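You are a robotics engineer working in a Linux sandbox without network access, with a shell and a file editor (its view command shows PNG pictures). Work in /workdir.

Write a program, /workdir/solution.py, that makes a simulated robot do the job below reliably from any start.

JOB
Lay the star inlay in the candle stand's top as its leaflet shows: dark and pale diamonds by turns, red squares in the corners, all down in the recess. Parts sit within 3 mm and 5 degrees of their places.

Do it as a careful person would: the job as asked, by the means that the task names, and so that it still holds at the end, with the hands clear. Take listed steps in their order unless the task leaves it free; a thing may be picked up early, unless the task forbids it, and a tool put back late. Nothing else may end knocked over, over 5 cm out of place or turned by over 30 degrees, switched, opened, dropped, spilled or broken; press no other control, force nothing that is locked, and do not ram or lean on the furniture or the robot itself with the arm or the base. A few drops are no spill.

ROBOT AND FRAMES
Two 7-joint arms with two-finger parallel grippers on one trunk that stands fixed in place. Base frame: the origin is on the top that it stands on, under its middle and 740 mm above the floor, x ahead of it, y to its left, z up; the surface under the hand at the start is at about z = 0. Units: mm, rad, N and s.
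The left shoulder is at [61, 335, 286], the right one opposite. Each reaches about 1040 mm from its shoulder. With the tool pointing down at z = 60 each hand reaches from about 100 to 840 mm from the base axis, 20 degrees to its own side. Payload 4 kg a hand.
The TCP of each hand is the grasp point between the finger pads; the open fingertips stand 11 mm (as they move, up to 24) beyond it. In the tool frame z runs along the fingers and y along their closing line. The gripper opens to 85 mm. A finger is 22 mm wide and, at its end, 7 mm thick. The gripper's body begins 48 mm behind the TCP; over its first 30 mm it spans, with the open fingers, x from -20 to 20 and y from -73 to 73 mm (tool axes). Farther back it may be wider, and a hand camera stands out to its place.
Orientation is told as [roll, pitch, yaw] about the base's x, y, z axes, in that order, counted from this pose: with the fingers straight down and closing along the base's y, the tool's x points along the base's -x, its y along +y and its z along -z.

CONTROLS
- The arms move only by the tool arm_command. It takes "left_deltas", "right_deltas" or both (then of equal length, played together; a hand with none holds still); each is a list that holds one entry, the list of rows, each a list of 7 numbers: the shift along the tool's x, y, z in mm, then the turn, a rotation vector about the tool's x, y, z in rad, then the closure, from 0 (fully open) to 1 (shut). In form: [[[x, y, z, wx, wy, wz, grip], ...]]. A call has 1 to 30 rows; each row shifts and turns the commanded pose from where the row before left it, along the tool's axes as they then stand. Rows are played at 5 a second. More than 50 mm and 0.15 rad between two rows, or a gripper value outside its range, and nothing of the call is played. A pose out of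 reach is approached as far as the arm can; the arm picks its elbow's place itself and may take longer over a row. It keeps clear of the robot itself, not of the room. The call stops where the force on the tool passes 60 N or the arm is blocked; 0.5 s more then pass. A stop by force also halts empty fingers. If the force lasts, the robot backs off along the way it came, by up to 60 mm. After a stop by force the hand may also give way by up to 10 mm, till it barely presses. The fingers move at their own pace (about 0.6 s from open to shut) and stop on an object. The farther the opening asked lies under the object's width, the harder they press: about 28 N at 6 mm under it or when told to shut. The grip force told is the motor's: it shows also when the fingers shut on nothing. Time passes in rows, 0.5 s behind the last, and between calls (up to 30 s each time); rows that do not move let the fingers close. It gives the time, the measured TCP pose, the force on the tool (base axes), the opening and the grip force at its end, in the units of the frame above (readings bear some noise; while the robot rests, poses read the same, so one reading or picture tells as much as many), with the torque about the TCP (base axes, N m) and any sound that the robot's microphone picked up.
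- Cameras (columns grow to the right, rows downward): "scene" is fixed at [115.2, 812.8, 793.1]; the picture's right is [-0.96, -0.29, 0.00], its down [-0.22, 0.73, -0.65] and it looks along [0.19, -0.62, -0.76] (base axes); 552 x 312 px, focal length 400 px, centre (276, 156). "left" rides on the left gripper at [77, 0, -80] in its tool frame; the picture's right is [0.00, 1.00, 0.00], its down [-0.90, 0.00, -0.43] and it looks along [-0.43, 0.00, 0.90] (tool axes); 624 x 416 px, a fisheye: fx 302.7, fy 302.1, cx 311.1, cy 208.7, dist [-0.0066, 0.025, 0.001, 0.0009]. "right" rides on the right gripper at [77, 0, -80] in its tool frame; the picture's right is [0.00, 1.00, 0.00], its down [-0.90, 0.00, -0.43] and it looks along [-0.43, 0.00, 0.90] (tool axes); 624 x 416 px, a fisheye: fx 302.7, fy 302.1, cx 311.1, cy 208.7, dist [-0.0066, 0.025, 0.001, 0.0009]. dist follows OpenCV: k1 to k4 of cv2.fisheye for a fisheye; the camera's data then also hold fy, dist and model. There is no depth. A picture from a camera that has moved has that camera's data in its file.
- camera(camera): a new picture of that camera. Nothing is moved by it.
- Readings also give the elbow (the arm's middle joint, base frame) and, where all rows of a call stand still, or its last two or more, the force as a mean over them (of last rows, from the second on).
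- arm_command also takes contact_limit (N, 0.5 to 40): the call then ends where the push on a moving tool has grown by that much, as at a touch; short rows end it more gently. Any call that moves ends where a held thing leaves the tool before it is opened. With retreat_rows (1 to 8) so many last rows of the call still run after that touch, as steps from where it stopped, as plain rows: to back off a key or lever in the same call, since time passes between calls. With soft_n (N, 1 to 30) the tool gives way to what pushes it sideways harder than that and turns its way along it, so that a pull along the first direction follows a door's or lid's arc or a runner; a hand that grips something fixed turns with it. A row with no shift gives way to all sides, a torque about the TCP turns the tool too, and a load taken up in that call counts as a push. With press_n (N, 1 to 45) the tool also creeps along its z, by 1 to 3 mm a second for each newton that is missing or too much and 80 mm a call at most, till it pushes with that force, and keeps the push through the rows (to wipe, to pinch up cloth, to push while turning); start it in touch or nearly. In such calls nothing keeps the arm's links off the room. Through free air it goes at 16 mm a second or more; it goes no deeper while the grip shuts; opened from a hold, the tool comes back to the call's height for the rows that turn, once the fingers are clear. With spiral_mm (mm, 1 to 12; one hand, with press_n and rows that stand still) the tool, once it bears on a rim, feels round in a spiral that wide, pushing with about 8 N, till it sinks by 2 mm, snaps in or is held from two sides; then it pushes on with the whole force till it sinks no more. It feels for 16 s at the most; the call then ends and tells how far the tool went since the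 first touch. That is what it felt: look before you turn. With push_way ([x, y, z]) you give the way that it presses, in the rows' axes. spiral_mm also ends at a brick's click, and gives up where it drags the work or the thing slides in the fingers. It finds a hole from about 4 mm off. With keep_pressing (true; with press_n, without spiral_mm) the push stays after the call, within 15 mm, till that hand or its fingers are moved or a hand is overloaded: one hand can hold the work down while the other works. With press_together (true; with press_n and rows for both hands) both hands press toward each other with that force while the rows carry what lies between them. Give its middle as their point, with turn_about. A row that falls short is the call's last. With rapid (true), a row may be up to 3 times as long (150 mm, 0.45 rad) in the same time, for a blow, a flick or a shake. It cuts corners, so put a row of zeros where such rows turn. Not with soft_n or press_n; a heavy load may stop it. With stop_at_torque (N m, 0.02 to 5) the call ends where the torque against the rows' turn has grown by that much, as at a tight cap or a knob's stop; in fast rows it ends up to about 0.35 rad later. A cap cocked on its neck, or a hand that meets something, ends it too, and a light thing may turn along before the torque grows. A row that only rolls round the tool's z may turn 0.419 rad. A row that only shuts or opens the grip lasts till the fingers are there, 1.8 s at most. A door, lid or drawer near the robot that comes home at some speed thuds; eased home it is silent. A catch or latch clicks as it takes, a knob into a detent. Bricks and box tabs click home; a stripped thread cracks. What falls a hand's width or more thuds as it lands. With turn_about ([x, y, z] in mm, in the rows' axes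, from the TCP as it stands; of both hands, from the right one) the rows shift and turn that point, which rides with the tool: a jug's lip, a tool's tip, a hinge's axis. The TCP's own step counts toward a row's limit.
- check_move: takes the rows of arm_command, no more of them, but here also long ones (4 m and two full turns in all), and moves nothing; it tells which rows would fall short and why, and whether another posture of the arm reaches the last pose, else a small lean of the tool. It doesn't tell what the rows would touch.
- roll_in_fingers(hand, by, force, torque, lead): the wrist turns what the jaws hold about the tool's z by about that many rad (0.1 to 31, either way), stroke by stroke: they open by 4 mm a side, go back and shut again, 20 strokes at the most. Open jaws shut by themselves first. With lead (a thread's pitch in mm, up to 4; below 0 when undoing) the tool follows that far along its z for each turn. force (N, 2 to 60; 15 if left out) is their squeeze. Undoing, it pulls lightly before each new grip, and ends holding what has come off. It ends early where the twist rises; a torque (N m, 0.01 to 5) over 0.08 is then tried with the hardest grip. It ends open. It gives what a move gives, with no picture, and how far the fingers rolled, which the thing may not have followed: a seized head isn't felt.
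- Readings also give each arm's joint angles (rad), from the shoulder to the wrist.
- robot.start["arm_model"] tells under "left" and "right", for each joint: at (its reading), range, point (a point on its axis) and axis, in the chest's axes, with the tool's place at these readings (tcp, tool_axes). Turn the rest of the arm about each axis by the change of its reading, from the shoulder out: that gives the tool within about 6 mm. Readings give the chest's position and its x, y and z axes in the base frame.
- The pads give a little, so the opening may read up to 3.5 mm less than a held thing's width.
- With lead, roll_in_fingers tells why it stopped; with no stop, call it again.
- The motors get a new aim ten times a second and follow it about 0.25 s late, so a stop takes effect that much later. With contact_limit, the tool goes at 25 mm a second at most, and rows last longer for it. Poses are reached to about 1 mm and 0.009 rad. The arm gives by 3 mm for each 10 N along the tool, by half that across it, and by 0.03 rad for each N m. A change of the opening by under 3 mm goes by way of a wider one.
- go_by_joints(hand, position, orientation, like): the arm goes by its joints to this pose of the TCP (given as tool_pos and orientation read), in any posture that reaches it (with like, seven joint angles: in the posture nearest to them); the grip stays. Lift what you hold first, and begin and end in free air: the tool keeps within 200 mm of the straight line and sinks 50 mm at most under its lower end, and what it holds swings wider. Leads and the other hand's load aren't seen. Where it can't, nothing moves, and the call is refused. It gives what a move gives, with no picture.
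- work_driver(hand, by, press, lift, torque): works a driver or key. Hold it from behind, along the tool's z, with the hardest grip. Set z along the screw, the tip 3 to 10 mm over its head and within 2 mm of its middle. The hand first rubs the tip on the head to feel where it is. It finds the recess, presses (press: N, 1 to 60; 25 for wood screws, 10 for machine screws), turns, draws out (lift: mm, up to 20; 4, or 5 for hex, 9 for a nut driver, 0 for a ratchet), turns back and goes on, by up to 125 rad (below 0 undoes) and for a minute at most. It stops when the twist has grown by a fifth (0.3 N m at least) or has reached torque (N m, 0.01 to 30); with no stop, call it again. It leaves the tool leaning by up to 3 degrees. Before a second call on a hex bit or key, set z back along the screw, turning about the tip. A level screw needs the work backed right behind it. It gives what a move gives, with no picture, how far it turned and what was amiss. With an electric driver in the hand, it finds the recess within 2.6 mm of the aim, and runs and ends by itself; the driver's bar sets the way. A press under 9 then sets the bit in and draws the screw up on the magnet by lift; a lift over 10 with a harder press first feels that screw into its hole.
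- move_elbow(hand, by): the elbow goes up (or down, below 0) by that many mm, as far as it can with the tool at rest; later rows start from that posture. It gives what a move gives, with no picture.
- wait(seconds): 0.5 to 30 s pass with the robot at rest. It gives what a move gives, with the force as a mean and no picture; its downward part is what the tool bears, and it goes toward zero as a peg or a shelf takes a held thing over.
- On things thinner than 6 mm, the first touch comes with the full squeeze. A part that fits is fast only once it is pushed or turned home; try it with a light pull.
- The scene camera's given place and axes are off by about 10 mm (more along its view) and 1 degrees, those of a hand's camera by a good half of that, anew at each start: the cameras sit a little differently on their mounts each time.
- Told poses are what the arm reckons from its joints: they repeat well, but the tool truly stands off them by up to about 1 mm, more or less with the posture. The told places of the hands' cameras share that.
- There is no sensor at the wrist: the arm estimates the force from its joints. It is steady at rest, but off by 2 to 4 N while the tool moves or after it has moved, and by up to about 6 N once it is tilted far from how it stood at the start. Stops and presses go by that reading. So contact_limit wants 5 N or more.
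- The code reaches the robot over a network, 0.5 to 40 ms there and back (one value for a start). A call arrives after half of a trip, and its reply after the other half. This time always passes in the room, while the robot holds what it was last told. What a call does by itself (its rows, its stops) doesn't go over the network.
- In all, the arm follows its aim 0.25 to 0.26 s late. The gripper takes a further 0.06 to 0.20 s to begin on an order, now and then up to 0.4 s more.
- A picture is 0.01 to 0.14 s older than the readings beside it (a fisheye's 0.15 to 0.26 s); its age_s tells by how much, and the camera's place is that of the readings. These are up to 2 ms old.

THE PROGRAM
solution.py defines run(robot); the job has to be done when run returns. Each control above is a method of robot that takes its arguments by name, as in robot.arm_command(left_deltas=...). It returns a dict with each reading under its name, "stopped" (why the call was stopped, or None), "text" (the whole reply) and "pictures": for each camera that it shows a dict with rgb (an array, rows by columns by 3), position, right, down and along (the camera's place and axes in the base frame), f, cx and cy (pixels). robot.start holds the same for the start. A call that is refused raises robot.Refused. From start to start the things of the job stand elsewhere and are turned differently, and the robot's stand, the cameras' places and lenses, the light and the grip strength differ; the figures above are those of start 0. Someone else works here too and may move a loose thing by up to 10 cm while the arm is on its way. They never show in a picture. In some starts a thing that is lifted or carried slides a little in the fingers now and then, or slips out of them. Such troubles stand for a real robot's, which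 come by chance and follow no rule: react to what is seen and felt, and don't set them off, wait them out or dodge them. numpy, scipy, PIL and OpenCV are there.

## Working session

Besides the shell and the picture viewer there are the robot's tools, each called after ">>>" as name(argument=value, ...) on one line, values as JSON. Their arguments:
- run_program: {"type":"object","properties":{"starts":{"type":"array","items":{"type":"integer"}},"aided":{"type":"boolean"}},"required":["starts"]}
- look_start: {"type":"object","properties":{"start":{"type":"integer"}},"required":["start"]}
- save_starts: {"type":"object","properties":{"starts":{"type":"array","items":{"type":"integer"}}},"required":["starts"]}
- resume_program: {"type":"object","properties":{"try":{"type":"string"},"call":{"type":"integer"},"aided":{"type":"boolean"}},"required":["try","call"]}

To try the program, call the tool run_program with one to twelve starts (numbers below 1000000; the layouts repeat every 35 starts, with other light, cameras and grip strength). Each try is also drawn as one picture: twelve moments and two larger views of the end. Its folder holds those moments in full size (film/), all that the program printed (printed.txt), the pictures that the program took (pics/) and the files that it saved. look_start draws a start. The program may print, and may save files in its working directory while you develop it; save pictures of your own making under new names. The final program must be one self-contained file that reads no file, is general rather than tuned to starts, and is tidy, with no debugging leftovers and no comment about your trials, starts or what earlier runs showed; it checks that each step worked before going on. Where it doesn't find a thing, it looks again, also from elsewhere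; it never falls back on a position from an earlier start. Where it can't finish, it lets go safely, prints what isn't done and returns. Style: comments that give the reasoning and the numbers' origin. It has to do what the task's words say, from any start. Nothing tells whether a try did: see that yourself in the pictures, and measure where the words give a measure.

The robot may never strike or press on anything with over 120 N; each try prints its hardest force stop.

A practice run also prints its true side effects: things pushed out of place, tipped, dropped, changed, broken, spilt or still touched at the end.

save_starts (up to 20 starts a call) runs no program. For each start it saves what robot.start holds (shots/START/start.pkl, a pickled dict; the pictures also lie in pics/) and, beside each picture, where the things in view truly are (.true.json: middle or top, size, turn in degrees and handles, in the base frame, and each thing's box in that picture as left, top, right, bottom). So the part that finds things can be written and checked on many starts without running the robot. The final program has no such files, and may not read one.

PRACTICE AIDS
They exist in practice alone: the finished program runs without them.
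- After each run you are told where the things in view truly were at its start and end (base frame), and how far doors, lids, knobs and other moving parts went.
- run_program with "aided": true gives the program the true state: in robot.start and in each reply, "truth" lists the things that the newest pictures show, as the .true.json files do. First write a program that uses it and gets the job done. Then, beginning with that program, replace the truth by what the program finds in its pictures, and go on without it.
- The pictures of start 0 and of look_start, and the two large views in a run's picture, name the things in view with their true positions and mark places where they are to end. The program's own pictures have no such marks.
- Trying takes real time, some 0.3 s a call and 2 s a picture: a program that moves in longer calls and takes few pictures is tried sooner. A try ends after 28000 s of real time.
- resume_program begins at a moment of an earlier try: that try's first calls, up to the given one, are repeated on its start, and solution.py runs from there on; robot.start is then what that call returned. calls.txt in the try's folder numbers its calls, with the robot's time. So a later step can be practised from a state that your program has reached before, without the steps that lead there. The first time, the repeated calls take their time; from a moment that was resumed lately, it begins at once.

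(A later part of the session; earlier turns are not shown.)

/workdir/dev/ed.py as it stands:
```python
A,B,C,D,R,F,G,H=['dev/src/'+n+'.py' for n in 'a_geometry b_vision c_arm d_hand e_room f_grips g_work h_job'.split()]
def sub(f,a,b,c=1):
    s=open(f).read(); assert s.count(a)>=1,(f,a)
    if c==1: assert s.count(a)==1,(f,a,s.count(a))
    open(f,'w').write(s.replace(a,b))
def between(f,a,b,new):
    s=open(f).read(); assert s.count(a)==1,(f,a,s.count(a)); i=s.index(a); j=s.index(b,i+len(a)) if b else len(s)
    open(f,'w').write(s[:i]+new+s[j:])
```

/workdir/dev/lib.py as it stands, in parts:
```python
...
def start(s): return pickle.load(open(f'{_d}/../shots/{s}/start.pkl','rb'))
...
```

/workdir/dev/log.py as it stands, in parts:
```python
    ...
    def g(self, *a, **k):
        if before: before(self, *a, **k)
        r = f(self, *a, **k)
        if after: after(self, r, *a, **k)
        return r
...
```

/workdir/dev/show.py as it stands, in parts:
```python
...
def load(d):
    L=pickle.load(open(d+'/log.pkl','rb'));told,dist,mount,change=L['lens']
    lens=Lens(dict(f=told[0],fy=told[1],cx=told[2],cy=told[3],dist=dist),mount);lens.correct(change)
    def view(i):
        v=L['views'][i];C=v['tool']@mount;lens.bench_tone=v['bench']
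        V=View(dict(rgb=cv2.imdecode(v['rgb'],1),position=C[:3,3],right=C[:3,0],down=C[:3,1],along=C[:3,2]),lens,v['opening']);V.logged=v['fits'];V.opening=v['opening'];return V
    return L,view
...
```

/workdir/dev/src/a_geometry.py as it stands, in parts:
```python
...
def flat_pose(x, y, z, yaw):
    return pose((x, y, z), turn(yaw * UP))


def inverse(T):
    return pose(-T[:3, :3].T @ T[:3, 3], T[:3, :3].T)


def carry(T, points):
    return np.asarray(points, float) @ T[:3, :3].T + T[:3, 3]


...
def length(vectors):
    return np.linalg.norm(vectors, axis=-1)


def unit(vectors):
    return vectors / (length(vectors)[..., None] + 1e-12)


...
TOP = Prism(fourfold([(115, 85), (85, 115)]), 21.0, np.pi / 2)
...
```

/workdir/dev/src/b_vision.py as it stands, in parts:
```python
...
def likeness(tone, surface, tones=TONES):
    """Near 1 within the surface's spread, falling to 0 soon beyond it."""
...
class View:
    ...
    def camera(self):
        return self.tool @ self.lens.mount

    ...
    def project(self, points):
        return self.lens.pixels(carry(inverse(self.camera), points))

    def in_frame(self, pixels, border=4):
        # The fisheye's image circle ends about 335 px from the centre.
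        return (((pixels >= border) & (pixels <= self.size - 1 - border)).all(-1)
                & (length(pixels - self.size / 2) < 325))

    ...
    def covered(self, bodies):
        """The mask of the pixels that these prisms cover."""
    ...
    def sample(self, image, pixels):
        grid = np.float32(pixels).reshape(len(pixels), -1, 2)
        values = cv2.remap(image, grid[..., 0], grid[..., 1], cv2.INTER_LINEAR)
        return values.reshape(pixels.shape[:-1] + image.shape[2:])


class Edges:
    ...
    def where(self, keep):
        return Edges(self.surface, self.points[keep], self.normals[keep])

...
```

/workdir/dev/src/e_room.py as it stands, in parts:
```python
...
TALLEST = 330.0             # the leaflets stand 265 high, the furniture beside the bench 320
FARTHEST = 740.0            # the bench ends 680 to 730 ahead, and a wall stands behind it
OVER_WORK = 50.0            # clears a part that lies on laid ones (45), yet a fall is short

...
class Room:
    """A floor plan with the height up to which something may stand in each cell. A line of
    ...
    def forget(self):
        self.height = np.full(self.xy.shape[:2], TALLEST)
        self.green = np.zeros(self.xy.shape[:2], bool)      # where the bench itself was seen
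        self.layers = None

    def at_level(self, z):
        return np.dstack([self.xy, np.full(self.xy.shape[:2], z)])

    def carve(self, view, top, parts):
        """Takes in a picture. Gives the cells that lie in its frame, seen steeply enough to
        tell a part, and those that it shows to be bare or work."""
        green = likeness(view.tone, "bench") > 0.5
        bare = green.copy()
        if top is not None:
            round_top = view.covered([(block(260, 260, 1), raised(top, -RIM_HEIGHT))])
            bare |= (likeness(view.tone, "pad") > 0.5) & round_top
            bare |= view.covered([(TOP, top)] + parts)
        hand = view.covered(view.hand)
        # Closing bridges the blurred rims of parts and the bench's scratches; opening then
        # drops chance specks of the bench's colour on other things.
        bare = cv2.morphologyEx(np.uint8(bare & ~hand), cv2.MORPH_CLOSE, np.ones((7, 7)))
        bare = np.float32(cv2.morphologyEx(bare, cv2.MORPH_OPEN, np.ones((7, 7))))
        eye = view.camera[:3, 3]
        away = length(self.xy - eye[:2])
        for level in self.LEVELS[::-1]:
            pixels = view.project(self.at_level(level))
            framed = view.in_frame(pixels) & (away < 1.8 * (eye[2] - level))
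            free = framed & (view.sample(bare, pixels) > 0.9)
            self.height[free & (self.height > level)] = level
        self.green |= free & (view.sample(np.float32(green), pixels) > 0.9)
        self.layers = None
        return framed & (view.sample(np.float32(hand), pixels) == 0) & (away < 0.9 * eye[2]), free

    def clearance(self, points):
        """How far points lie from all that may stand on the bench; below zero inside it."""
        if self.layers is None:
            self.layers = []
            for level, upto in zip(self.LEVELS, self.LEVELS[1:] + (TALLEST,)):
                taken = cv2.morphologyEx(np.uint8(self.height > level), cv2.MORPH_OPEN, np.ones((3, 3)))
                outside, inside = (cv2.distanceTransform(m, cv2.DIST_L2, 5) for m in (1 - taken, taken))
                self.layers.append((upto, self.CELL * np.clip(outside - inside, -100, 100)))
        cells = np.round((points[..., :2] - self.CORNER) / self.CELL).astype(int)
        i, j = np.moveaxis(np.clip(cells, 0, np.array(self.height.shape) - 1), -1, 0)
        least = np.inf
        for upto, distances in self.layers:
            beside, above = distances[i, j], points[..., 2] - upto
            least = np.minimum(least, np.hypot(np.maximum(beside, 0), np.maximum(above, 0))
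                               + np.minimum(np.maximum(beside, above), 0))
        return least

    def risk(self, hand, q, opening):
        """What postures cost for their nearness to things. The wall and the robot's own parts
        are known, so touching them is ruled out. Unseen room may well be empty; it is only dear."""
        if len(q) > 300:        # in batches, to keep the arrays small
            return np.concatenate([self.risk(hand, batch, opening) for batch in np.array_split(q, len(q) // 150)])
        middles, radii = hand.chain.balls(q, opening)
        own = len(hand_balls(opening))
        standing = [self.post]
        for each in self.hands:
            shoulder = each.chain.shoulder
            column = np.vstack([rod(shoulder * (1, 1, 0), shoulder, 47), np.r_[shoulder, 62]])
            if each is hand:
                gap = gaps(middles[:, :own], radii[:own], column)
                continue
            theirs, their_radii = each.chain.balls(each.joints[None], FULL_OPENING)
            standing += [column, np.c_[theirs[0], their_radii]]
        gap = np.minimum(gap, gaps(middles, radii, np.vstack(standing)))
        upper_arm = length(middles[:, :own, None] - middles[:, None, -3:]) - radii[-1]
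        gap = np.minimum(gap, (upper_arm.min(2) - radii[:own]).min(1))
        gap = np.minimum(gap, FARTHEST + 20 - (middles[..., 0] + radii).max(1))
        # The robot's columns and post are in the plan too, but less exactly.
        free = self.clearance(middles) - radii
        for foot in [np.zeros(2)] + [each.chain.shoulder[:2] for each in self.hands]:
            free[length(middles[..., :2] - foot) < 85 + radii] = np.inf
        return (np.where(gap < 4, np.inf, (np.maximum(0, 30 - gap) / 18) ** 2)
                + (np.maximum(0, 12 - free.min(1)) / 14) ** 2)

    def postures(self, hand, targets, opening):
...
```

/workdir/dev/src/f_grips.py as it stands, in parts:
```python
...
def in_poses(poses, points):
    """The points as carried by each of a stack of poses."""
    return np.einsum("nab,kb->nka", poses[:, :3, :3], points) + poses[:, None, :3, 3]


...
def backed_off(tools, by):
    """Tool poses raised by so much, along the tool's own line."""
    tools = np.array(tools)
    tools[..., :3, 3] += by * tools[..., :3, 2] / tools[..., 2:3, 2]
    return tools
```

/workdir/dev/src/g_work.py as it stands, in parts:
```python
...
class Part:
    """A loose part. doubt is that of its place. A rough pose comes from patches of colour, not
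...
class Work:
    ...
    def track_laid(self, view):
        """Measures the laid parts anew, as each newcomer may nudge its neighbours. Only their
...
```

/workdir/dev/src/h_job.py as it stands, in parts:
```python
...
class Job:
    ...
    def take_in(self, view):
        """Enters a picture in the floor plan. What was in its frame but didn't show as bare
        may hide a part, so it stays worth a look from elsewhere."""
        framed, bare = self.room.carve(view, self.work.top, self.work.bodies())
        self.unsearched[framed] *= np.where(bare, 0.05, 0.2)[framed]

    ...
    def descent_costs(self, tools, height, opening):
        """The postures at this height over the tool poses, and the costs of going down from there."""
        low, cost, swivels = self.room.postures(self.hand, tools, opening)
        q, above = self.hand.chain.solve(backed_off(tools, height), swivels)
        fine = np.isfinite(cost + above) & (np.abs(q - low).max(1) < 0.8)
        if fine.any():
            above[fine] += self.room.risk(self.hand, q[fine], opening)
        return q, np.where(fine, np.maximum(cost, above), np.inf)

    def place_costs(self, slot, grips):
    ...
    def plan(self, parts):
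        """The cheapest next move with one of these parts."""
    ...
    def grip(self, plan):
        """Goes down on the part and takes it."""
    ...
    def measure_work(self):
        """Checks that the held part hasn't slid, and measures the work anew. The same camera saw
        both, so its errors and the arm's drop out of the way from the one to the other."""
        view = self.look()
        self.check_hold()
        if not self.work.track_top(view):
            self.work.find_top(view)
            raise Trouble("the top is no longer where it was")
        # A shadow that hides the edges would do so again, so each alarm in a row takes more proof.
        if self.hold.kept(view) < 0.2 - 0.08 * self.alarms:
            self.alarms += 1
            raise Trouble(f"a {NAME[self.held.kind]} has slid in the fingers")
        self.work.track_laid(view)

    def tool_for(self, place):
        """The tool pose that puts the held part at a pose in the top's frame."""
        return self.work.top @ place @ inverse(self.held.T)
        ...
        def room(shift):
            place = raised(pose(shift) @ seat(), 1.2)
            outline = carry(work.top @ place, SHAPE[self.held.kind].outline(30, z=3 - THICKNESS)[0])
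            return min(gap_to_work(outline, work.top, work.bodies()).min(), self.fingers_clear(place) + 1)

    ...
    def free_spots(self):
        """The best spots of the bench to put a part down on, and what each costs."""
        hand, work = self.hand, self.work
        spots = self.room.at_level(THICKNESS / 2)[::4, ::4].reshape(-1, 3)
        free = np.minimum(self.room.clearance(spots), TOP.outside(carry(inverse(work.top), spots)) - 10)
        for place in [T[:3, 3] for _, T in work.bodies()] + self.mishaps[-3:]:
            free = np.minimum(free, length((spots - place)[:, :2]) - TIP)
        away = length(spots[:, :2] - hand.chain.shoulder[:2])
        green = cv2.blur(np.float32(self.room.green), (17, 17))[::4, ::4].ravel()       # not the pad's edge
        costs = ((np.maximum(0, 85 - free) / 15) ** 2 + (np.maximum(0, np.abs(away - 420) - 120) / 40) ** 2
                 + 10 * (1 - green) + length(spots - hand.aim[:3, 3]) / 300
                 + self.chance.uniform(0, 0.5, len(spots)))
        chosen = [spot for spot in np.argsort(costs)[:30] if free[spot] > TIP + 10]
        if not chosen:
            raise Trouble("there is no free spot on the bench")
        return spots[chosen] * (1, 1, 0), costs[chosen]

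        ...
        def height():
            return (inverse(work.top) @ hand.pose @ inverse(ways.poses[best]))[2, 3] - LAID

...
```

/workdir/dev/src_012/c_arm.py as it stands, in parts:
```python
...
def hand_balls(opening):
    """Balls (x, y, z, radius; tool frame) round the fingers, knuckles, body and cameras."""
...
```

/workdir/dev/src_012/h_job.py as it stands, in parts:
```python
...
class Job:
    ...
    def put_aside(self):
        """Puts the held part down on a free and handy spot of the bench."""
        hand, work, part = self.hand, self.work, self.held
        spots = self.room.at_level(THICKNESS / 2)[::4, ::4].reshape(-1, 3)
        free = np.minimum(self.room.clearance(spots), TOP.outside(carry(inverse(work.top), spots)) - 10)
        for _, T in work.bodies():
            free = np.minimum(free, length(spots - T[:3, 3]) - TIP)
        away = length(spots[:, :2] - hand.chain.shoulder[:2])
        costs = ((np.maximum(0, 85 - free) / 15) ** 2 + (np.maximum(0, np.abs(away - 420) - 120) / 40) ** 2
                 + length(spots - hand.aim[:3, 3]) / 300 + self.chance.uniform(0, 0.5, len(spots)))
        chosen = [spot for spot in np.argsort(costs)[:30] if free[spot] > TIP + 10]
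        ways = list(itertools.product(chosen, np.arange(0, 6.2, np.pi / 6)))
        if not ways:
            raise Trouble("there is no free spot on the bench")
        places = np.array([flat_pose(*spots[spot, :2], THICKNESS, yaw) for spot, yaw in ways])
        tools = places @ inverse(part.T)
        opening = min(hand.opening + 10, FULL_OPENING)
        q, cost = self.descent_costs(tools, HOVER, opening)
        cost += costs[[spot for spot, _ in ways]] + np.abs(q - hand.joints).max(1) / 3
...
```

View /workdir/view/a.png

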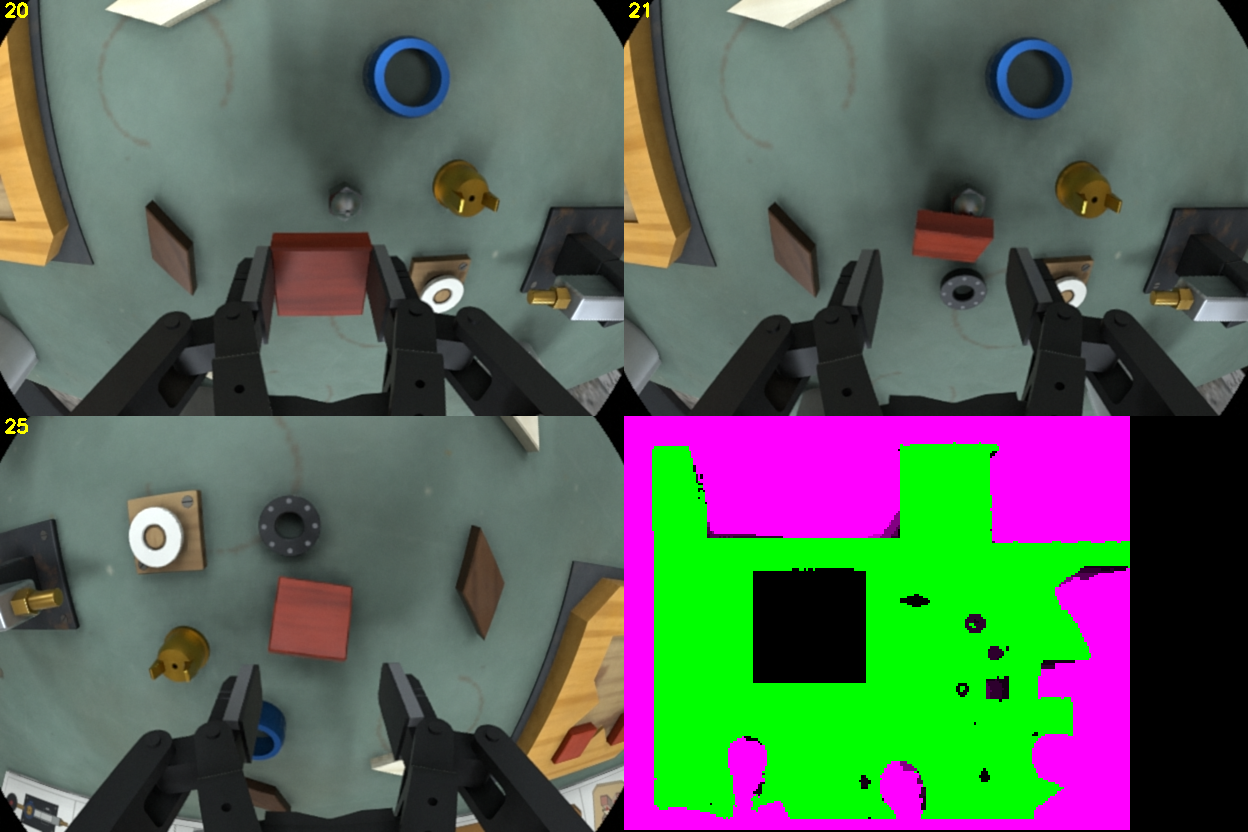

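```bash
cd /workdir && sed -n 38,175p dev/src/b_vision.py; sed -n 1,30p dev/t26.py
```

```text
def bench_tone_in(tone, before):
    """The bench is the least red of all large surfaces, under any colour cast. Where a picture
    shows too little of it, the tone from before stays."""
    tones = tone[::3, ::3].reshape(-1, 3)
    large = 0.04 * len(tones)
    tones = tones[(tones[:, 0] > 3.7) & (tones[:, 1] + tones[:, 2] < -0.05) & (tones[:, 2] < 0.15)]
    for red in np.arange(-0.45, before[1] + 0.03, 0.02):
        near = tones[np.abs(tones[:, 1] - red) < 0.035]
        if len(near) > large:
            for _ in range(3):
                near = tones[np.abs(tones - np.median(near, 0))[:, 1:].max(1) < 0.06]
            if len(near) > large:
                return np.median(near, 0)
    return before


def fingertip(opening):
    """How far the fingertips stand beyond the TCP. They swing on 57 mm links, and that
    arc joins the told 24 mm (shut) and 11 mm (open)."""
    return -32.85 + np.sqrt(57.15 ** 2 - (opening / 2 - 5.87) ** 2)


def hand_blocks(opening):
    """The hand as its own camera sees it: pads, their holders, links and body."""
    tip = fingertip(opening)
    blocks = [(block(20, 75, 40), pose((0, 0, -62)))]
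    for side in (-1, 1):
        for half_x, inner, outer, behind in ((11, 0, 7, 0), (7, 6, 15, 9), (13, 2, 22, 34),
                                             (20, 2, 34, 43), (20, 2, 48, 55)):
            blocks.append((block(half_x, (outer - inner) / 2, 38),
                           pose((0, side * (opening + inner + outer) / 2, tip - behind))))
    return blocks


class Lens:
    """A camera's optics and its place on its mount; calibration corrects both."""

    def __init__(self, picture, mount):
        self.told = np.array([picture["f"], picture.get("fy", picture["f"]),
                              picture["cx"], picture["cy"]])
        self.dist = picture.get("dist")
        self.told_mount = mount
        self.bench_tone = np.float32([4.7, 0.25, -0.1])     # redder than any, till it is seen
        self.correct(np.zeros(10))

    def correct(self, change):
        """change: the mount's step, then focal scale, centre shift and extra distortion."""
        self.change = np.array(change)
        self.mount = nudged(self.told_mount, self.change[:6])
        self.focal = self.told[:2] * (1 + self.change[6])
        self.centre = self.told[2:] + self.change[7:9]

    def pixels(self, points):
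        """Where points, given in the camera's axes, fall in the picture."""
        if self.dist is None:
            scale = 1 / np.maximum(points[..., 2], 1e-3)
        else:
            radius = np.hypot(points[..., 0], points[..., 1]) + 1e-9
            angle = np.arctan2(radius, points[..., 2])
            k, a = self.dist, angle * angle
            bend = k[0] + self.change[9] + a * (k[1] + a * (k[2] + a * k[3]))
            scale = angle * (1 + a * bend) / radius
        return points[..., :2] * scale[..., None] * self.focal + self.centre


def told_camera_pose(picture):
    axes = np.array([picture["right"], picture["down"], picture["along"]], float).T
    return pose(picture["position"], Rotation.from_matrix(axes).as_matrix())


class View:
    """One picture, with the pose of the tool that carried the camera."""

    def __init__(self, picture, lens, opening=None):
        self.lens = lens
        self.tool = told_camera_pose(picture) @ inverse(lens.told_mount)
        self.rgb = np.asarray(picture["rgb"], np.float32)
        self.size = np.array(self.rgb.shape[1::-1])
        self.hand = [] if opening is None else [(shape, self.tool @ T)
                                                for shape, T in hand_blocks(opening)]
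        tone = tone_of(cv2.GaussianBlur(self.rgb, (0, 0), 1.0))
        self.bench_tone = lens.bench_tone = bench_tone_in(tone, lens.bench_tone)
        self.tone = tone - self.bench_tone
        self.hand_mask = None

    @property
    def camera(self):
        return self.tool @ self.lens.mount

    def shift(self, by):
        """Corrects the pose that the picture was taken from."""
        self.tool = by @ self.tool
        self.hand = [(shape, by @ T) for shape, T in self.hand]

    def project(self, points):
        return self.lens.pixels(carry(inverse(self.camera), points))

    def in_frame(self, pixels, border=4):
        # The fisheye's image circle ends about 335 px from the centre.
        return (((pixels >= border) & (pixels <= self.size - 1 - border)).all(-1)
                & (length(pixels - self.size / 2) < 325))

    def sees(self, points, others=()):
        """Which points are in sight. The hand counts as a bit larger than it is, as its model is
        rough, and other bodies as smaller by their bevels."""
        seen = self.in_frame(self.project(points))
        for bodies, grow in ((self.hand, 1.0), (others, -BEVEL)):
            for shape, T in bodies:
                seen &= ~shape.hides(T, self.camera[:3, 3], points, grow)
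        return seen

    def unhidden(self, bodies=()):
        """A map of the pixels that neither the hand nor these bodies cover."""
        if self.hand_mask is None:
            self.hand_mask = self.covered(self.hand)
        return np.float32(~(self.hand_mask | self.covered(bodies)))

    def covered(self, bodies):
        """The mask of the pixels that these prisms cover."""
        mask = np.zeros(self.rgb.shape[:2], np.uint8)
        for shape, T in bodies:
            lower, upper = (carry(T, shape.outline(8, z=z)[0]) for z in (-shape.height, 0))
            local = carry(inverse(self.camera), np.vstack([lower, (lower + upper) / 2, upper]))
            local = local[local[:, 2] > 0.25 * length(local)]
            if len(local) > 2:
                hull = cv2.convexHull(np.int32(np.round(self.lens.pixels(local))))
                cv2.fillConvexPoly(mask, hull, 1)
        return mask > 0

    def sample(self, image, pixels):
        grid = np.float32(pixels).reshape(len(pixels), -1, 2)
        values = cv2.remap(image, grid[..., 0], grid[..., 1], cv2.INTER_LINEAR)
        return values.reshape(pixels.shape[:-1] + image.shape[2:])


class Edges:
    """Points on a body's edges (own frame), with the direction in which its colour ends."""

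from show import *
L,view=load('runs/020_start10');w=Work();w.top=L['top']
for i in (59,60,61,65,66,68,69,70,77,79):
    v=view(i);p=Part('dark',flat_pose(440,143,13,np.radians(100)));f=w.measure(v,p,.3);print(i,f and (f.T[:3,3],round(f.support,2)))
import collections
for d in sys.argv[1:]:
    L,view=load(d);w=Work();w.top=L['top'];out=[]
    for i in range(1,len(L['views']),3):
        v=view(i)
        for s,p,n,T,sup in v.logged:
            if s in SHAPE and abs(T[2,3]-13)<1 and sup>.8:
                ring,o=SHAPE[s].outline(6,z=-13);b,pd=ground_shares(v,carry(T,ring+14*o));out.append(3*pd/max(b+pd,.1))
    print(d,len(out),np.percentile(out,[50,75,90,97,100]))
```

```bash
cd /workdir && cat > dev/t28.py <<'E'
from show import *
# plain maps
def smooth(view,lim):
    k=np.ones((7,7)); 
    spread=cv2.morphologyEx(view.tone[...,0],cv2.MORPH_GRADIENT,k)
    return (spread<lim)&(cv2.erode(likeness(view.tone,'bench'),k)>0.15)
lim=float(sys.argv[1]); out=[]
for d in sys.argv[2:]:
    L,view=load(d);room=Room([]);g=np.zeros(room.height.shape,bool);g2=g.copy()
    for i in range(min(len(L['views']),60)):
        v=view(i); 
        if v.tool[2,3]<75: continue
        px=v.project(room.at_level(0)); eye=v.camera[:3,3]
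        ok=v.in_frame(px)&(length(room.xy-eye[:2])<1.8*eye[2])&(v.sample(np.float32(smooth(v,lim)&~v.covered(v.hand)),px)>0.9)
        if i<12: g|=ok
        g2|=ok
    im=np.dstack([np.uint8(g)*255,np.uint8(g2)*255,np.uint8(L['green'])*120])[50:215,150:400][::-1,::-1]
    im=cv2.resize(im,None,fx=2,fy=2,interpolation=cv2.INTER_NEAREST); cv2.putText(im,d[5:],(5,15),0,.5,(255,255,255)); out.append(im)
while len(out)%3: out.append(out[0]*0)
cv2.imwrite('view/a.png',np.vstack([np.hstack(out[i:i+3]) for i in range(0,len(out),3)]))
E
PYTHONPATH=dev:$PYTHONPATH python3 dev/t28.py 0.2 runs/025_start5[345789] runs/024_start4[467]
```

```text
(no output)
```

View /workdir/view/a.png

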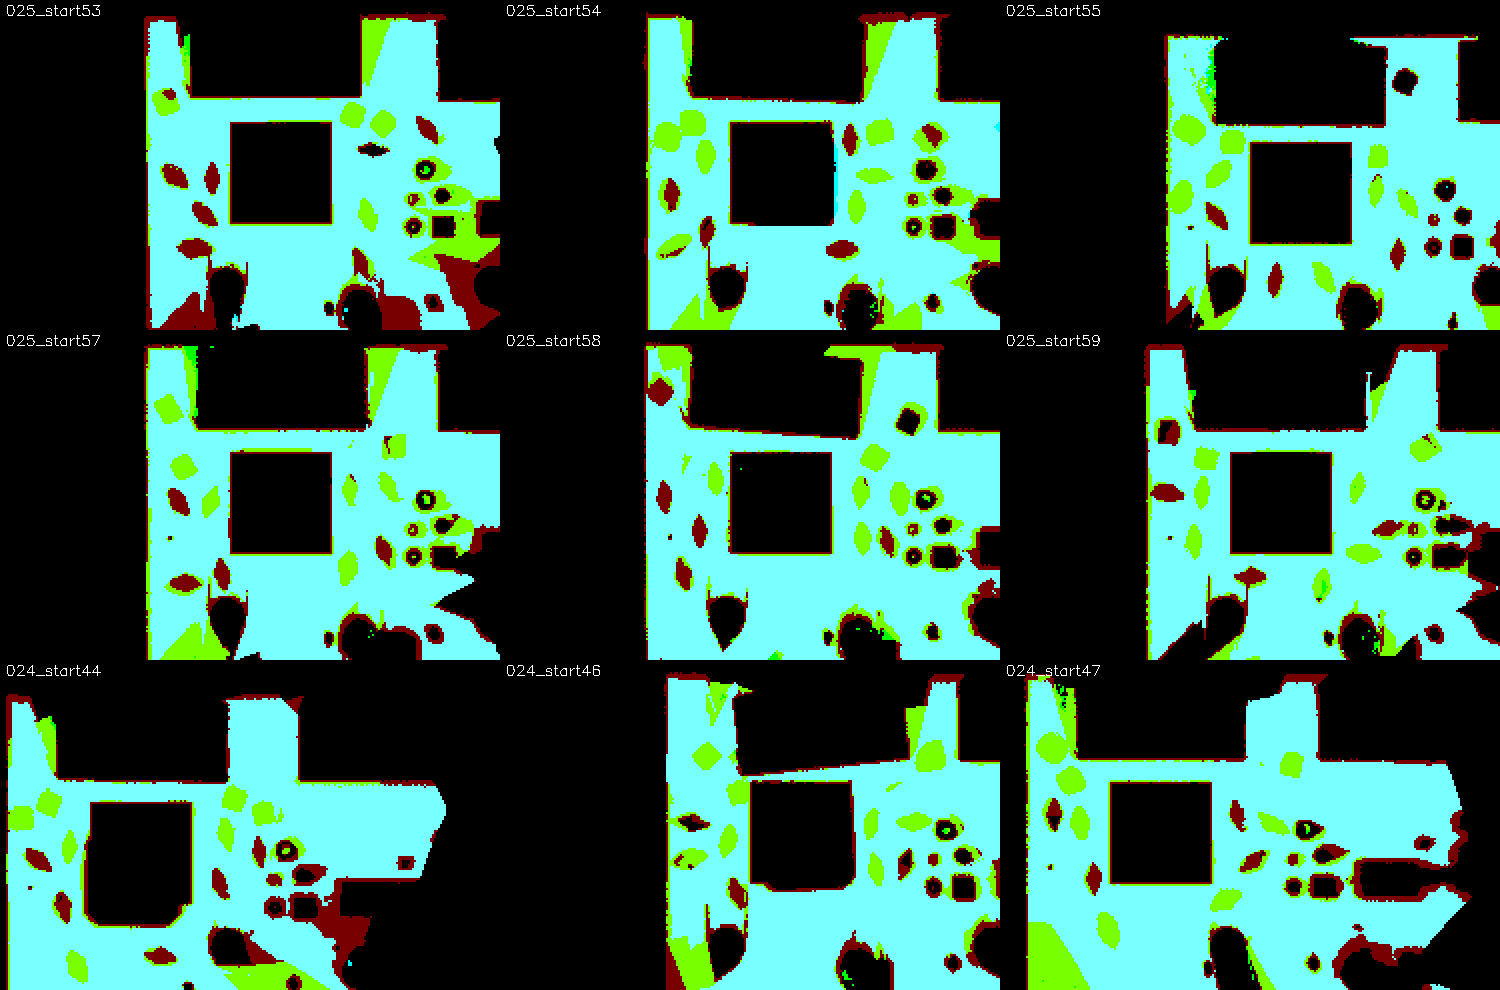

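```bash
cd /workdir && cat > dev/t29.py <<'E'
from show import *
cases={'024_start47':(619,495,-90),'025_start57':(619,195,-90),'025_start58':(610,209,-94),'025_start59':(619,195,-90),'025_start53':(626,206,-90),'024_start50':(619,508,-90),'023_start36':(621,208,-91),'023_start41':(617,179,-88),'024_start48':(619,495,-90)}
def leaf(P,c):
    T=flat_pose(c[0],c[1],0,np.radians(c[2]+90)); p=carry(inverse(T),P)
    d_side=np.abs(p[:,1])-210; d_front=-( (p[:,0]+96.5)*np.sin(np.radians(60))-p[:,2]*np.cos(np.radians(60))); 
    return np.maximum.reduce([d_side,d_front,p[:,2]-265,p[:,0]-96.5])
box=np.array([(x,y,z) for x in(-20,0,20) for y in (-73,-50,50,73) for z in (-48,-63,-78)],float)
for d,c in cases.items():
    L,view=load('runs/'+d);out=[]
    for i,v in enumerate(L['views']):
        b=hand_balls(v['opening']);g=leaf(carry(v['tool'],b[:,:3]),c)-b[:,3];gb=leaf(carry(v['tool'],box),c)
        if min(g.min(),gb.min())<12: out.append('%d: ball%d %.0f box %.0f'%(i,g.argmin(),g.min(),gb.min()))
    print(d,' | '.join(out))
E
PYTHONPATH=dev:$PYTHONPATH python3 dev/t29.py; grep -B8 -A8 "look 24 " runs/025_start58/log.txt | cut -c1-150;  grep -B8 -A8 "look 22 " runs/025_start57/log.txt | cut -c1-150
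```

```text
024_start47 22: ball15 -1 box 5 | 23: ball16 -3 box -10
025_start57 22: ball15 -2 box 3 | 23: ball16 -6 box -13
025_start58 24: ball17 -5 box 17 | 25: ball17 -7 box 3
025_start59 22: ball17 9 box 21
025_start53 
024_start50 32: ball16 1 box 1
023_start36 33: ball15 7 box 13
023_start41 29: ball16 10 box 8 | 30: ball16 9 box 4
024_start48 
 185.2 PLAN red (615.9 496.0 13.0 y46.9 t0.1) slot 1 cost 6.6 tilt 10 open 52 q [-0.22  0.73 -0.    1.56  0.15  0.7  -0.71]
 185.2   via [[476.0, 299.0, 378.0], [577.0, 424.0, 369.0]]
 192.9 look 22 tool (577.1 423.7 369.1 y-119.0 t25.5) w 47.3
 192.9   loose p(241,-71,13) d(253,-7,13) d(162,438,13) d(402,357,13) p(268,396,13) d(350,-100,13) p(366,-2,13) r(615,497,13) p(353,486,13)
 192.9 PLAN red (614.9 497.1 13.0 y46.6 t0.0) slot 1 cost 5.9 tilt 0 open 52 q [-0.28  0.86  0.    1.28 -0.    1.    1.04]
 197.5 look 23 tool (585.0 420.2 368.7 y-112.3 t25.5) w 47.3
 197.5 PLAN red (615.0 497.1 13.0 y47.0 t0.0) slot 1 cost 5.9 tilt 0 open 52 q [-0.28  0.86  0.    1.28 -0.    1.01  1.04]
 201.1   via [[521.0, 488.0, 397.0], [520.0, 493.0, 209.0], [621.0, 492.0, 83.0]]
 214.3 look 24 tool (620.1 492.0 83.4 y137.1 t0.3) w 52.4
 219.9 look 25 tool (618.9 491.1 28.2 y136.3 t0.0) w 41.2
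 219.9   hold True moved [-0.85  0.21  0.01] sup 1.00 n30 at [-7.84  0.07 15.27] bias [-0.35  0.26  0.27]
 219.9   picked 1 w 41.2 26.8
 222.3   via [[431.0, 459.0, 371.0], [394.0, 416.0, 388.0], [297.0, 246.0, 87.0]]
 233.0 look 26 tool (296.3 246.2 86.8 y179.8 t0.5) w 41.2
 233.0   top True (340.0 194.3 23.7 y-0.2 t0.1) sup 1.00 n65
 233.0   kept 0.92
 236.5 look 27 tool (299.9 242.7 48.0 y179.9 t0.1) w 41.2
 153.8 look 20 tool (290.0 148.8 105.2 y90.0 t0.3) w 47.2
 153.8   top True (342.4 200.2 24.0 y0.1 t0.1) sup 1.00 n98
 153.8   LAID 2 True exp [ 0.57 -0.57] -0.0 | [ 0.56 -0.51 -0.  ] [ 0. -0.  0.] s0.88 n21
 153.8 PLAN red (567.6 469.8 13.0 y30.7 t0.0) slot 1 cost 4.2 tilt 10 open 52 q [-0.24  0.65 -0.    1.75  0.1   0.57 -0.38]
 153.8   via [[433.0, 444.0, 145.0], [536.0, 469.0, 121.0]]
 164.2 look 21 tool (535.0 468.3 120.2 y-177.0 t11.3) w 47.2
 164.2   loose d(135,433,13) p(220,-65,13) d(177,30,13) p(162,339,13) p(372,21,13) d(344,368,13) p(340,449,13) d(380,-71,13) r(567,470,13)
 164.2 PLAN red (567.4 469.8 13.0 y31.3 t0.0) slot 1 cost 4.0 tilt 10 open 52 q [-0.24  0.65 -0.    1.75  0.1   0.58 -0.39]
 170.5 look 22 tool (558.3 464.3 84.8 y-148.9 t9.8) w 52.5
 177.1 look 23 tool (567.6 469.3 29.7 y-149.4 t10.2) w 41.2
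 177.1   hold True moved [1.41 0.   0.25] sup 0.87 n27 at [-2.04 -0.35 16.6 ] bias [-1.29  0.38  0.08]
 177.1   picked 1 w 41.2 37.3
 179.5   via [[453.0, 449.0, 109.0], [299.0, 252.0, 89.0]]
 191.5 look 24 tool (299.2 252.4 88.6 y0.1 t9.9) w 41.2
 191.5   top True (342.8 200.7 23.9 y0.1 t0.1) sup 0.97 n76
 191.5   kept 1.00
 195.1 look 25 tool (294.3 250.3 50.2 y0.1 t9.9) w 41.2
```

```bash
cd /workdir && cat > dev/t30.py <<'E'
from show import *
L,view=load('runs/023_start41')
def ray(v,px):
    f=lambda a:v.project(v.camera[:3,3]+v.camera[:3,:3]@np.r_[a,1])-px
    a=optimize.least_squares(f,np.zeros(2)).x; return v.camera[:3,3],unit(v.camera[:3,:3]@np.r_[a,1])
A=[];B=[]
for i,px in ((84,(100,167)),(84,(50,159)),(85,(328,325)),(85,(329,345))):
    o,d=ray(view(i),np.array(px,float)); n=unit(np.array([-d[1],d[0]])); A.append(n);B.append(n@o[:2]); print(o,d)
print(np.linalg.lstsq(np.array(A),np.array(B),rcond=None)[0])
o,d=ray(view(85),np.array([264,236.]));print('bench edge',o-d*o[2]/d[2])
import json,glob
for f in sorted(glob.glob('shots/*/pics/000_*.true.json')):
    for t in json.load(open(f))['things']:
        if 'pull-out' in t['name']: print(f,t.get('centre'),t.get('size'),t.get('yaw'))
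E
PYTHONPATH=dev:$PYTHONPATH python3 dev/t30.py
```

```text
[387.07 469.58 213.44] [-0.57  0.32 -0.76]
[387.07 469.58 213.44] [-0.67  0.37 -0.64]
[464.52 453.49 178.76] [-0.67  0.31 -0.67]
[464.52 453.49 178.76] [-0.71  0.33 -0.62]
[197.06 575.66]
bench edge [386.69 533.49   0.  ]
shots/33/pics/000_left.true.json [349.0, 862.0, -54.0] None None
shots/33/pics/000_right.true.json [349.0, 862.0, -54.0] None None
shots/33/pics/000_scene.true.json [349.0, 862.0, -54.0] None None
```

```bash
cd /workdir && cp -r dev/src dev/src_025 && python3 - <<'E'
exec(open('dev/ed.py').read())
sub(R,"""OVER_WORK = 50.0 ""","""OVERHANG = 20.0             # half the gap between the bench's edge and the furniture beside it
OVER_WORK = 50.0 """)
sub(R,"""        self.green = np.zeros(self.xy.shape[:2], bool)      # where the bench itself was seen
""","""        self.plain = np.zeros(self.xy.shape[:2], bool)      # where the bench was seen with nothing on it
""")
sub(R,"""        green = likeness(view.tone, "bench") > 0.5
        bare = green.copy()
""","""        green, window = likeness(view.tone, "bench"), np.ones((7, 7))
        bare = green > 0.5
""")
sub(R,"""        bare = cv2.morphologyEx(np.uint8(bare & ~hand), cv2.MORPH_CLOSE, np.ones((7, 7)))
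        bare = np.float32(cv2.morphologyEx(bare, cv2.MORPH_OPEN, np.ones((7, 7))))
""","""        bare = cv2.morphologyEx(np.uint8(bare & ~hand), cv2.MORPH_CLOSE, window)
        bare = np.float32(cv2.morphologyEx(bare, cv2.MORPH_OPEN, window))
""")
sub(R,"""        self.green |= free & (view.sample(np.float32(green), pixels) > 0.9)
""","""        # Small steel things mirror the bench's colour and pass as bare; their contrast gives them away.
        even = cv2.morphologyEx(view.tone[..., 0], cv2.MORPH_GRADIENT, window) < 0.2
        self.plain |= free & (view.sample(np.float32(even & (cv2.erode(green, window) > 0.15)), pixels) > 0.9)
""")
between(R,"    def clearance(self, points):","    def risk(self",'''    def distances(self, taken):
        """A map of how far each cell lies from the taken ones; below zero among them."""
        outside, inside = (cv2.distanceTransform(np.uint8(m), cv2.DIST_L2, 5) for m in (taken == 0, taken))
        return self.CELL * np.clip(outside - inside, -100, 100)

    def cells(self, points):
        cells = np.round((points[..., :2] - self.CORNER) / self.CELL).astype(int)
        return tuple(np.moveaxis(np.clip(cells, 0, np.array(self.height.shape) - 1), -1, 0))

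    def clearance(self, points):
        """How far points lie from all that may stand on the bench; below zero inside it."""
        if self.layers is None:
            self.layers = [self.distances(cv2.morphologyEx(np.uint8(self.height > level), cv2.MORPH_OPEN,
                                                           np.ones((3, 3)))) for level in self.LEVELS]
        cells, least = self.cells(points), np.inf
        for upto, distances in zip(self.LEVELS[1:] + (TALLEST,), self.layers):
            beside, above = distances[cells], points[..., 2] - upto
            least = np.minimum(least, np.hypot(np.maximum(beside, 0), np.maximum(above, 0))
                               + np.minimum(np.maximum(beside, above), 0))
        return least

    def room_round(self, middles, radii):
        """How far balls are from things. The robot's columns and post are in the plan too, but less
        exactly than they are known, so they are left out here."""
        free = self.clearance(middles) - radii
        for foot in [np.zeros(2)] + [each.chain.shoulder[:2] for each in self.hands]:
            free[length(middles[..., :2] - foot) < 85 + radii] = np.inf
        return free

    def brushing(self, tools, opening):
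        """What tool poses cost on top of their risk if the hand would touch something there: more
        than another grip does. Where only the bench's edge is in the way, there is a bit more room."""
        bench = np.zeros(self.height.shape, np.uint8)
        cv2.fillConvexPoly(bench, cv2.convexHull(cv2.findNonZero(np.uint8(self.height == 0))), 1)
        balls = hand_balls(opening)
        middles, radii = in_poses(tools, balls[:, :3]), balls[:, 3]
        free = self.room_round(middles, radii)
        free += OVERHANG * (free + radii > self.distances(bench == 0)[self.cells(middles)] - 8)
        return np.clip((4 - free.min(1)) / 2.5, 0, 3) ** 2

''')
sub(R,"""        # The robot's columns and post are in the plan too, but less exactly.
        free = self.clearance(middles) - radii
        for foot in [np.zeros(2)] + [each.chain.shoulder[:2] for each in self.hands]:
            free[length(middles[..., :2] - foot) < 85 + radii] = np.inf
        return (np.where(gap < 4, np.inf, (np.maximum(0, 30 - gap) / 18) ** 2)
                + (np.maximum(0, 12 - free.min(1)) / 14) ** 2)
""","""        return (np.where(gap < 4, np.inf, (np.maximum(0, 30 - gap) / 18) ** 2)
                + (np.maximum(0, 12 - self.room_round(middles, radii).min(1)) / 14) ** 2)
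""")
sub(H,"""        return q, np.where(fine, np.maximum(cost, above), np.inf)
""","""        brushing = self.room.brushing(np.concatenate([tools, backed_off(tools, height)]), opening)
        return q, np.where(fine, np.maximum(cost, above) + brushing.reshape(2, -1).max(0), np.inf)
""")
sub(H,"""        free = np.minimum(self.room.clearance(spots), TOP.outside(carry(inverse(work.top), spots)) - 10)
""","""        free = np.minimum(self.room.distances(~self.room.plain)[::4, ::4].ravel() + 5,      # less its blur
                          TOP.outside(carry(inverse(work.top), spots)) - 10)
""")
sub(H,"""        green = cv2.blur(np.float32(self.room.green), (17, 17))[::4, ::4].ravel()       # not the pad's edge
""","")
sub(H,"""                 + 10 * (1 - green) + length(spots - hand.aim[:3, 3]) / 300
                 + self.chance.uniform(0, 0.5, len(spots)))
""","""                 + length(spots - hand.aim[:3, 3]) / 300 + self.chance.uniform(0, 0.5, len(spots)))
""")
sub(H,"""        work.track_laid(view)
        self.setbacks = 0
""","""        work.track_laid(view)
        self.take_in(view)
        self.setbacks = 0
""")
E
grep -n "green" dev/log.py dev/mkres.py dev/show.py dev/src/h_job.py | cut -c1-200; cat dev/show.py | head -30; cat dev/mkres.py
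```

```text
dev/log.py:90:    pickle.dump(dict(views=vs, snaps=_S.get('snaps'), side=job.hand.side, lens=(L.told, L.dist, L.told_mount, L.change), height=np.int16(job.room.height), green=job.room.green, top=job.w
dev/mkres.py:8:blob=base64.b64encode(zlib.compress(pickle.dumps(dict(S=S,lens=L['lens'],height=L['height'],green=L.get('green',L['height']==0),side=L.get('side','left'),bench=L['views'][-1]['bench']))
dev/mkres.py:14:    job.room.height = np.float64(Z['height']); job.room.green = Z['green']; job.room.layers = None; w = job.work; w.felt = S.get('felt', set())
# python3 dev/show.py run_dir ids... [-s scale] [-c x0,y0,x1,y1] [-n cols]
import sys
from lib import *
def load(d):
    L=pickle.load(open(d+'/log.pkl','rb'));told,dist,mount,change=L['lens']
    lens=Lens(dict(f=told[0],fy=told[1],cx=told[2],cy=told[3],dist=dist),mount);lens.correct(change)
    def view(i):
        v=L['views'][i];C=v['tool']@mount;lens.bench_tone=v['bench']
        V=View(dict(rgb=cv2.imdecode(v['rgb'],1),position=C[:3,3],right=C[:3,0],down=C[:3,1],along=C[:3,2]),lens,v['opening']);V.logged=v['fits'];V.opening=v['opening'];return V
    return L,view
if __name__=='__main__':
    a=sys.argv[2:];sc=1;crop=None;cols=2;ids=[];ov=True;hand=False
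    while a:
        x=a.pop(0)
        if x=='-s': sc=float(a.pop(0))
        elif x=='-c': crop=[int(t) for t in a.pop(0).split(',')]
        elif x=='-n': cols=int(a.pop(0))
        elif x=='-p': ov=False
        elif x=='-h': hand=True
        else: ids.append(x)
    L,view=load(sys.argv[1]);ims=[]
    for i in ids:
        if i=='map':
            im=cv2.applyColorMap(np.uint8(L['height']*255.0/330),cv2.COLORMAP_VIRIDIS)[:,:,::-1].copy()
            for T in [T for k,T in L['loose']]+[L['top']]:
                c=(T[:2,3]-Room.CORNER)/5;cv2.circle(im,(int(c[1]),int(c[0])),3,(255,0,0),-1)
            ims.append(cv2.resize(im[::-1,::-1][:,:330],None,fx=1.66,fy=1.66,interpolation=cv2.INTER_NEAREST));continue
        v=view(int(i))
        im=draw(v,edges=[(Edges(s,p,n),T) for s,p,n,T,sup in v.logged] if ov else [],sc=sc)
        if hand:
# python3 dev/mkres.py run_dir [time] [extra python run before the loop] -> dev/x_res.py ; prints the call to resume at
import sys,pickle,zlib,base64,numpy as np
d=sys.argv[1];L=pickle.load(open(d+'/log.pkl','rb'));t=float(sys.argv[2]) if len(sys.argv)>2 else 1e9
S=dict(top=L['top'],laid=L['laid'],loose=L['loose'],across=[],mishaps=[],t=t)
if L.get('snaps') and t<1e8: S=[s for s in L['snaps'] if s['t']<=t+.06][-1]
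call=[l.split() for l in open(d+'/calls.txt') if l[0].isdigit() and float(l.split()[1])<=S['t']+.06][-1]
print('snapshot t',S['t'],'held',S.get('held'),'laid',sorted(S['laid']),'call',call[:4])
blob=base64.b64encode(zlib.compress(pickle.dumps(dict(S=S,lens=L['lens'],height=L['height'],green=L.get('green',L['height']==0),side=L.get('side','left'),bench=L['views'][-1]['bench']))))
open('dev/x_res.py','w').write('''MOST_TROUBLES = 5
def DEV_RUN(job):
    import zlib, base64
    Z = pickle.loads(zlib.decompress(base64.b64decode(%r))); S = Z['S']
    h = job.hand = job.hands[Z['side'] == 'right']; h.lens.told_mount = Z['lens'][2]; h.lens.correct(Z['lens'][3]); h.lens.bench_tone = Z['bench']; h.calibrated = True
    job.room.height = np.float64(Z['height']); job.room.green = Z['green']; job.room.layers = None; w = job.work; w.felt = S.get('felt', set())
    w.top, w.laid, w.loose = S['top'], S['laid'], [Part(k, T) for k, T in S['loose']]
    job.across, job.mishaps = S['across'], S['mishaps']; job.examined = max(0, len(job.mishaps) - 1)
    job.choose_hand = lambda place: None
    %s
    job.recover()
    job.run()
'''%(blob,sys.argv[3] if len(sys.argv)>3 else 'pass'))
```

```bash
cd /workdir && sed -i 's/green=job.room.green/green=job.room.plain/' dev/log.py && sed -i "s/job.room.green = /job.room.plain = /" dev/mkres.py && cat > dev/t31.py <<'E'
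from show import *
cases={'024_start47':(12,(619,495,-90),21,(546,762)),'025_start57':(22,(619,195,-90),21,(567,470)),'025_start58':(23,(610,209,-94),23,(615,497)),'025_start59':(24,(619,195,-90),20,(514,475)),'024_start50':(15,(619,508,-90),30,(520,786)),'023_start36':(1,(621,208,-91),31,(541,492)),'023_start41':(6,(617,179,-88),28,(585,467)),'023_start43':(8,(625,532,-90),108,(311,818))}
def leaf(P,c):
    T=flat_pose(c[0],c[1],0,np.radians(c[2]+90)); p=carry(inverse(T),P)
    d_side=np.abs(p[:,1])-210; d_front=-( (p[:,0]+96.5)*np.sin(np.radians(60))-p[:,2]*np.cos(np.radians(60))); 
    return np.maximum.reduce([d_side,d_front,p[:,2]-265,p[:,0]-96.5])
box=np.array([(x,y,z) for x in(-20,0,20) for y in (-73,-50,50,73) for z in (-48,-63,-78)],float)
class Rb: pass
for d,(s,c,n,at) in cases.items():
    L,view=load('runs/'+d); rb=Rb(); rb.start=start(s); job=Job(rb)
    rb.start['right_joint angles']=[-0.9,0.2,0,1.9,0,1,0]
    ts=[float(l.split()[0]) for l in open('runs/'+d+'/log.txt') if ' look %d '%n in l][0]
    S=[x for x in L['snaps'] if x['t']<=ts][-1]; w=job.work
    w.top,w.laid,w.loose=S['top'],S['laid'],[Part(k,T) for k,T in S['loose']]
    for i in list(range(1,9))+[n-1,n]: job.take_in(view(i))
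    part=min(w.loose,key=lambda p:length(p.T[:2,3]-at)); t0=time.time(); plan=job.plan([part]); t0=time.time()-t0
    tool=part.T@plan.grip; b=hand_balls(plan.grips.opening); edge=(835 if c[1]>400 else 535)+41
    g=min((leaf(carry(T,b[:,:3]),c)-b[:,3]).min() for T in (tool,backed_off(tool,55)));gb=min(leaf(carry(T,box),c).min() for T in (tool,backed_off(tool,55)))
    f=min(edge-max((carry(T,b[:,:3])[:,1]+b[:,3]).max(),carry(T,box)[:,1].max()) for T in (tool,backed_off(tool,55)))
    print(d,'cost %.1f'%plan.cost,'slot',plan.slot,'tilt %.0f'%np.degrees(np.arcsin(plan.grip[2,0])),'open',plan.grips.opening,'leaflet ball %.0f box %.0f'%(g,gb),'furniture %.0f'%f,'cpu %.1f'%t0)
    print('    spots',job.free_spots()[0][:6,:2].tolist(),job.free_spots()[1][:3])
E
PYTHONPATH=dev:$PYTHONPATH python3 dev/t31.py
```

```text
024_start47 cost 3.9 slot 2 tilt 0 open 52.4 leaflet ball 9 box 27 furniture 38 cpu 0.5
    spots [[440.0, 80.0], [360.0, -20.0], [440.0, 60.0], [420.0, 20.0], [420.0, 0.0], [440.0, 0.0]] [2.55 2.57 2.65]
025_start57 cost 6.4 slot 1 tilt 10 open 52.4 leaflet ball 6 box -4 furniture 22 cpu 0.5
    spots [[440.0, 480.0], [280.0, 20.0], [100.0, 100.0], [80.0, 100.0], [480.0, 480.0], [460.0, 480.0]] [6.02 6.31 6.32]
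025_start58 cost 8.7 slot 1 tilt 0 open 52.4 leaflet ball 3 box 12 furniture 8 cpu 0.9
    spots [[140.0, 80.0], [500.0, 480.0], [120.0, 80.0], [140.0, 100.0], [120.0, 100.0], [160.0, 40.0]] [3.35 3.89 3.99]
025_start59 cost 5.2 slot 1 tilt 10 open 52.4 leaflet ball 17 box 24 furniture 27 cpu 0.5
    spots [[440.0, -80.0], [420.0, -100.0], [420.0, -80.0], [80.0, -120.0], [460.0, -60.0], [460.0, -80.0]] [4.59 5.67 5.71]
024_start50 cost 5.3 slot 2 tilt 10 open 52.4 leaflet ball 18 box 34 furniture 19 cpu 0.5
    spots [[560.0, 200.0], [560.0, 220.0], [540.0, 200.0], [600.0, 220.0], [540.0, 220.0], [580.0, 200.0]] [2.88 2.91 2.93]
023_start36 cost 6.2 slot 1 tilt 26 open 52.4 leaflet ball 14 box 26 furniture 18 cpu 0.4
    spots [[100.0, -200.0], [100.0, -220.0], [40.0, -120.0], [460.0, 380.0], [460.0, 400.0], [0.0, -120.0]] [3.41 3.67 4.63]
023_start41 cost 2.7 slot 1 tilt 0 open 52.4 leaflet ball 9 box 5 furniture 33 cpu 0.6
    spots [[140.0, -60.0], [100.0, -140.0], [100.0, -160.0], [100.0, -120.0], [80.0, -120.0], [100.0, -200.0]] [2.64 2.88 3.27]
023_start43 cost 13.4 slot None tilt 40 open 52.09848480983499 leaflet ball 165 box 179 furniture 40 cpu 0.6
    spots [[160.0, 720.0], [140.0, 740.0], [120.0, 740.0], [120.0, 680.0], [80.0, 720.0], [160.0, 760.0]] [1.58 1.59 1.62]
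```

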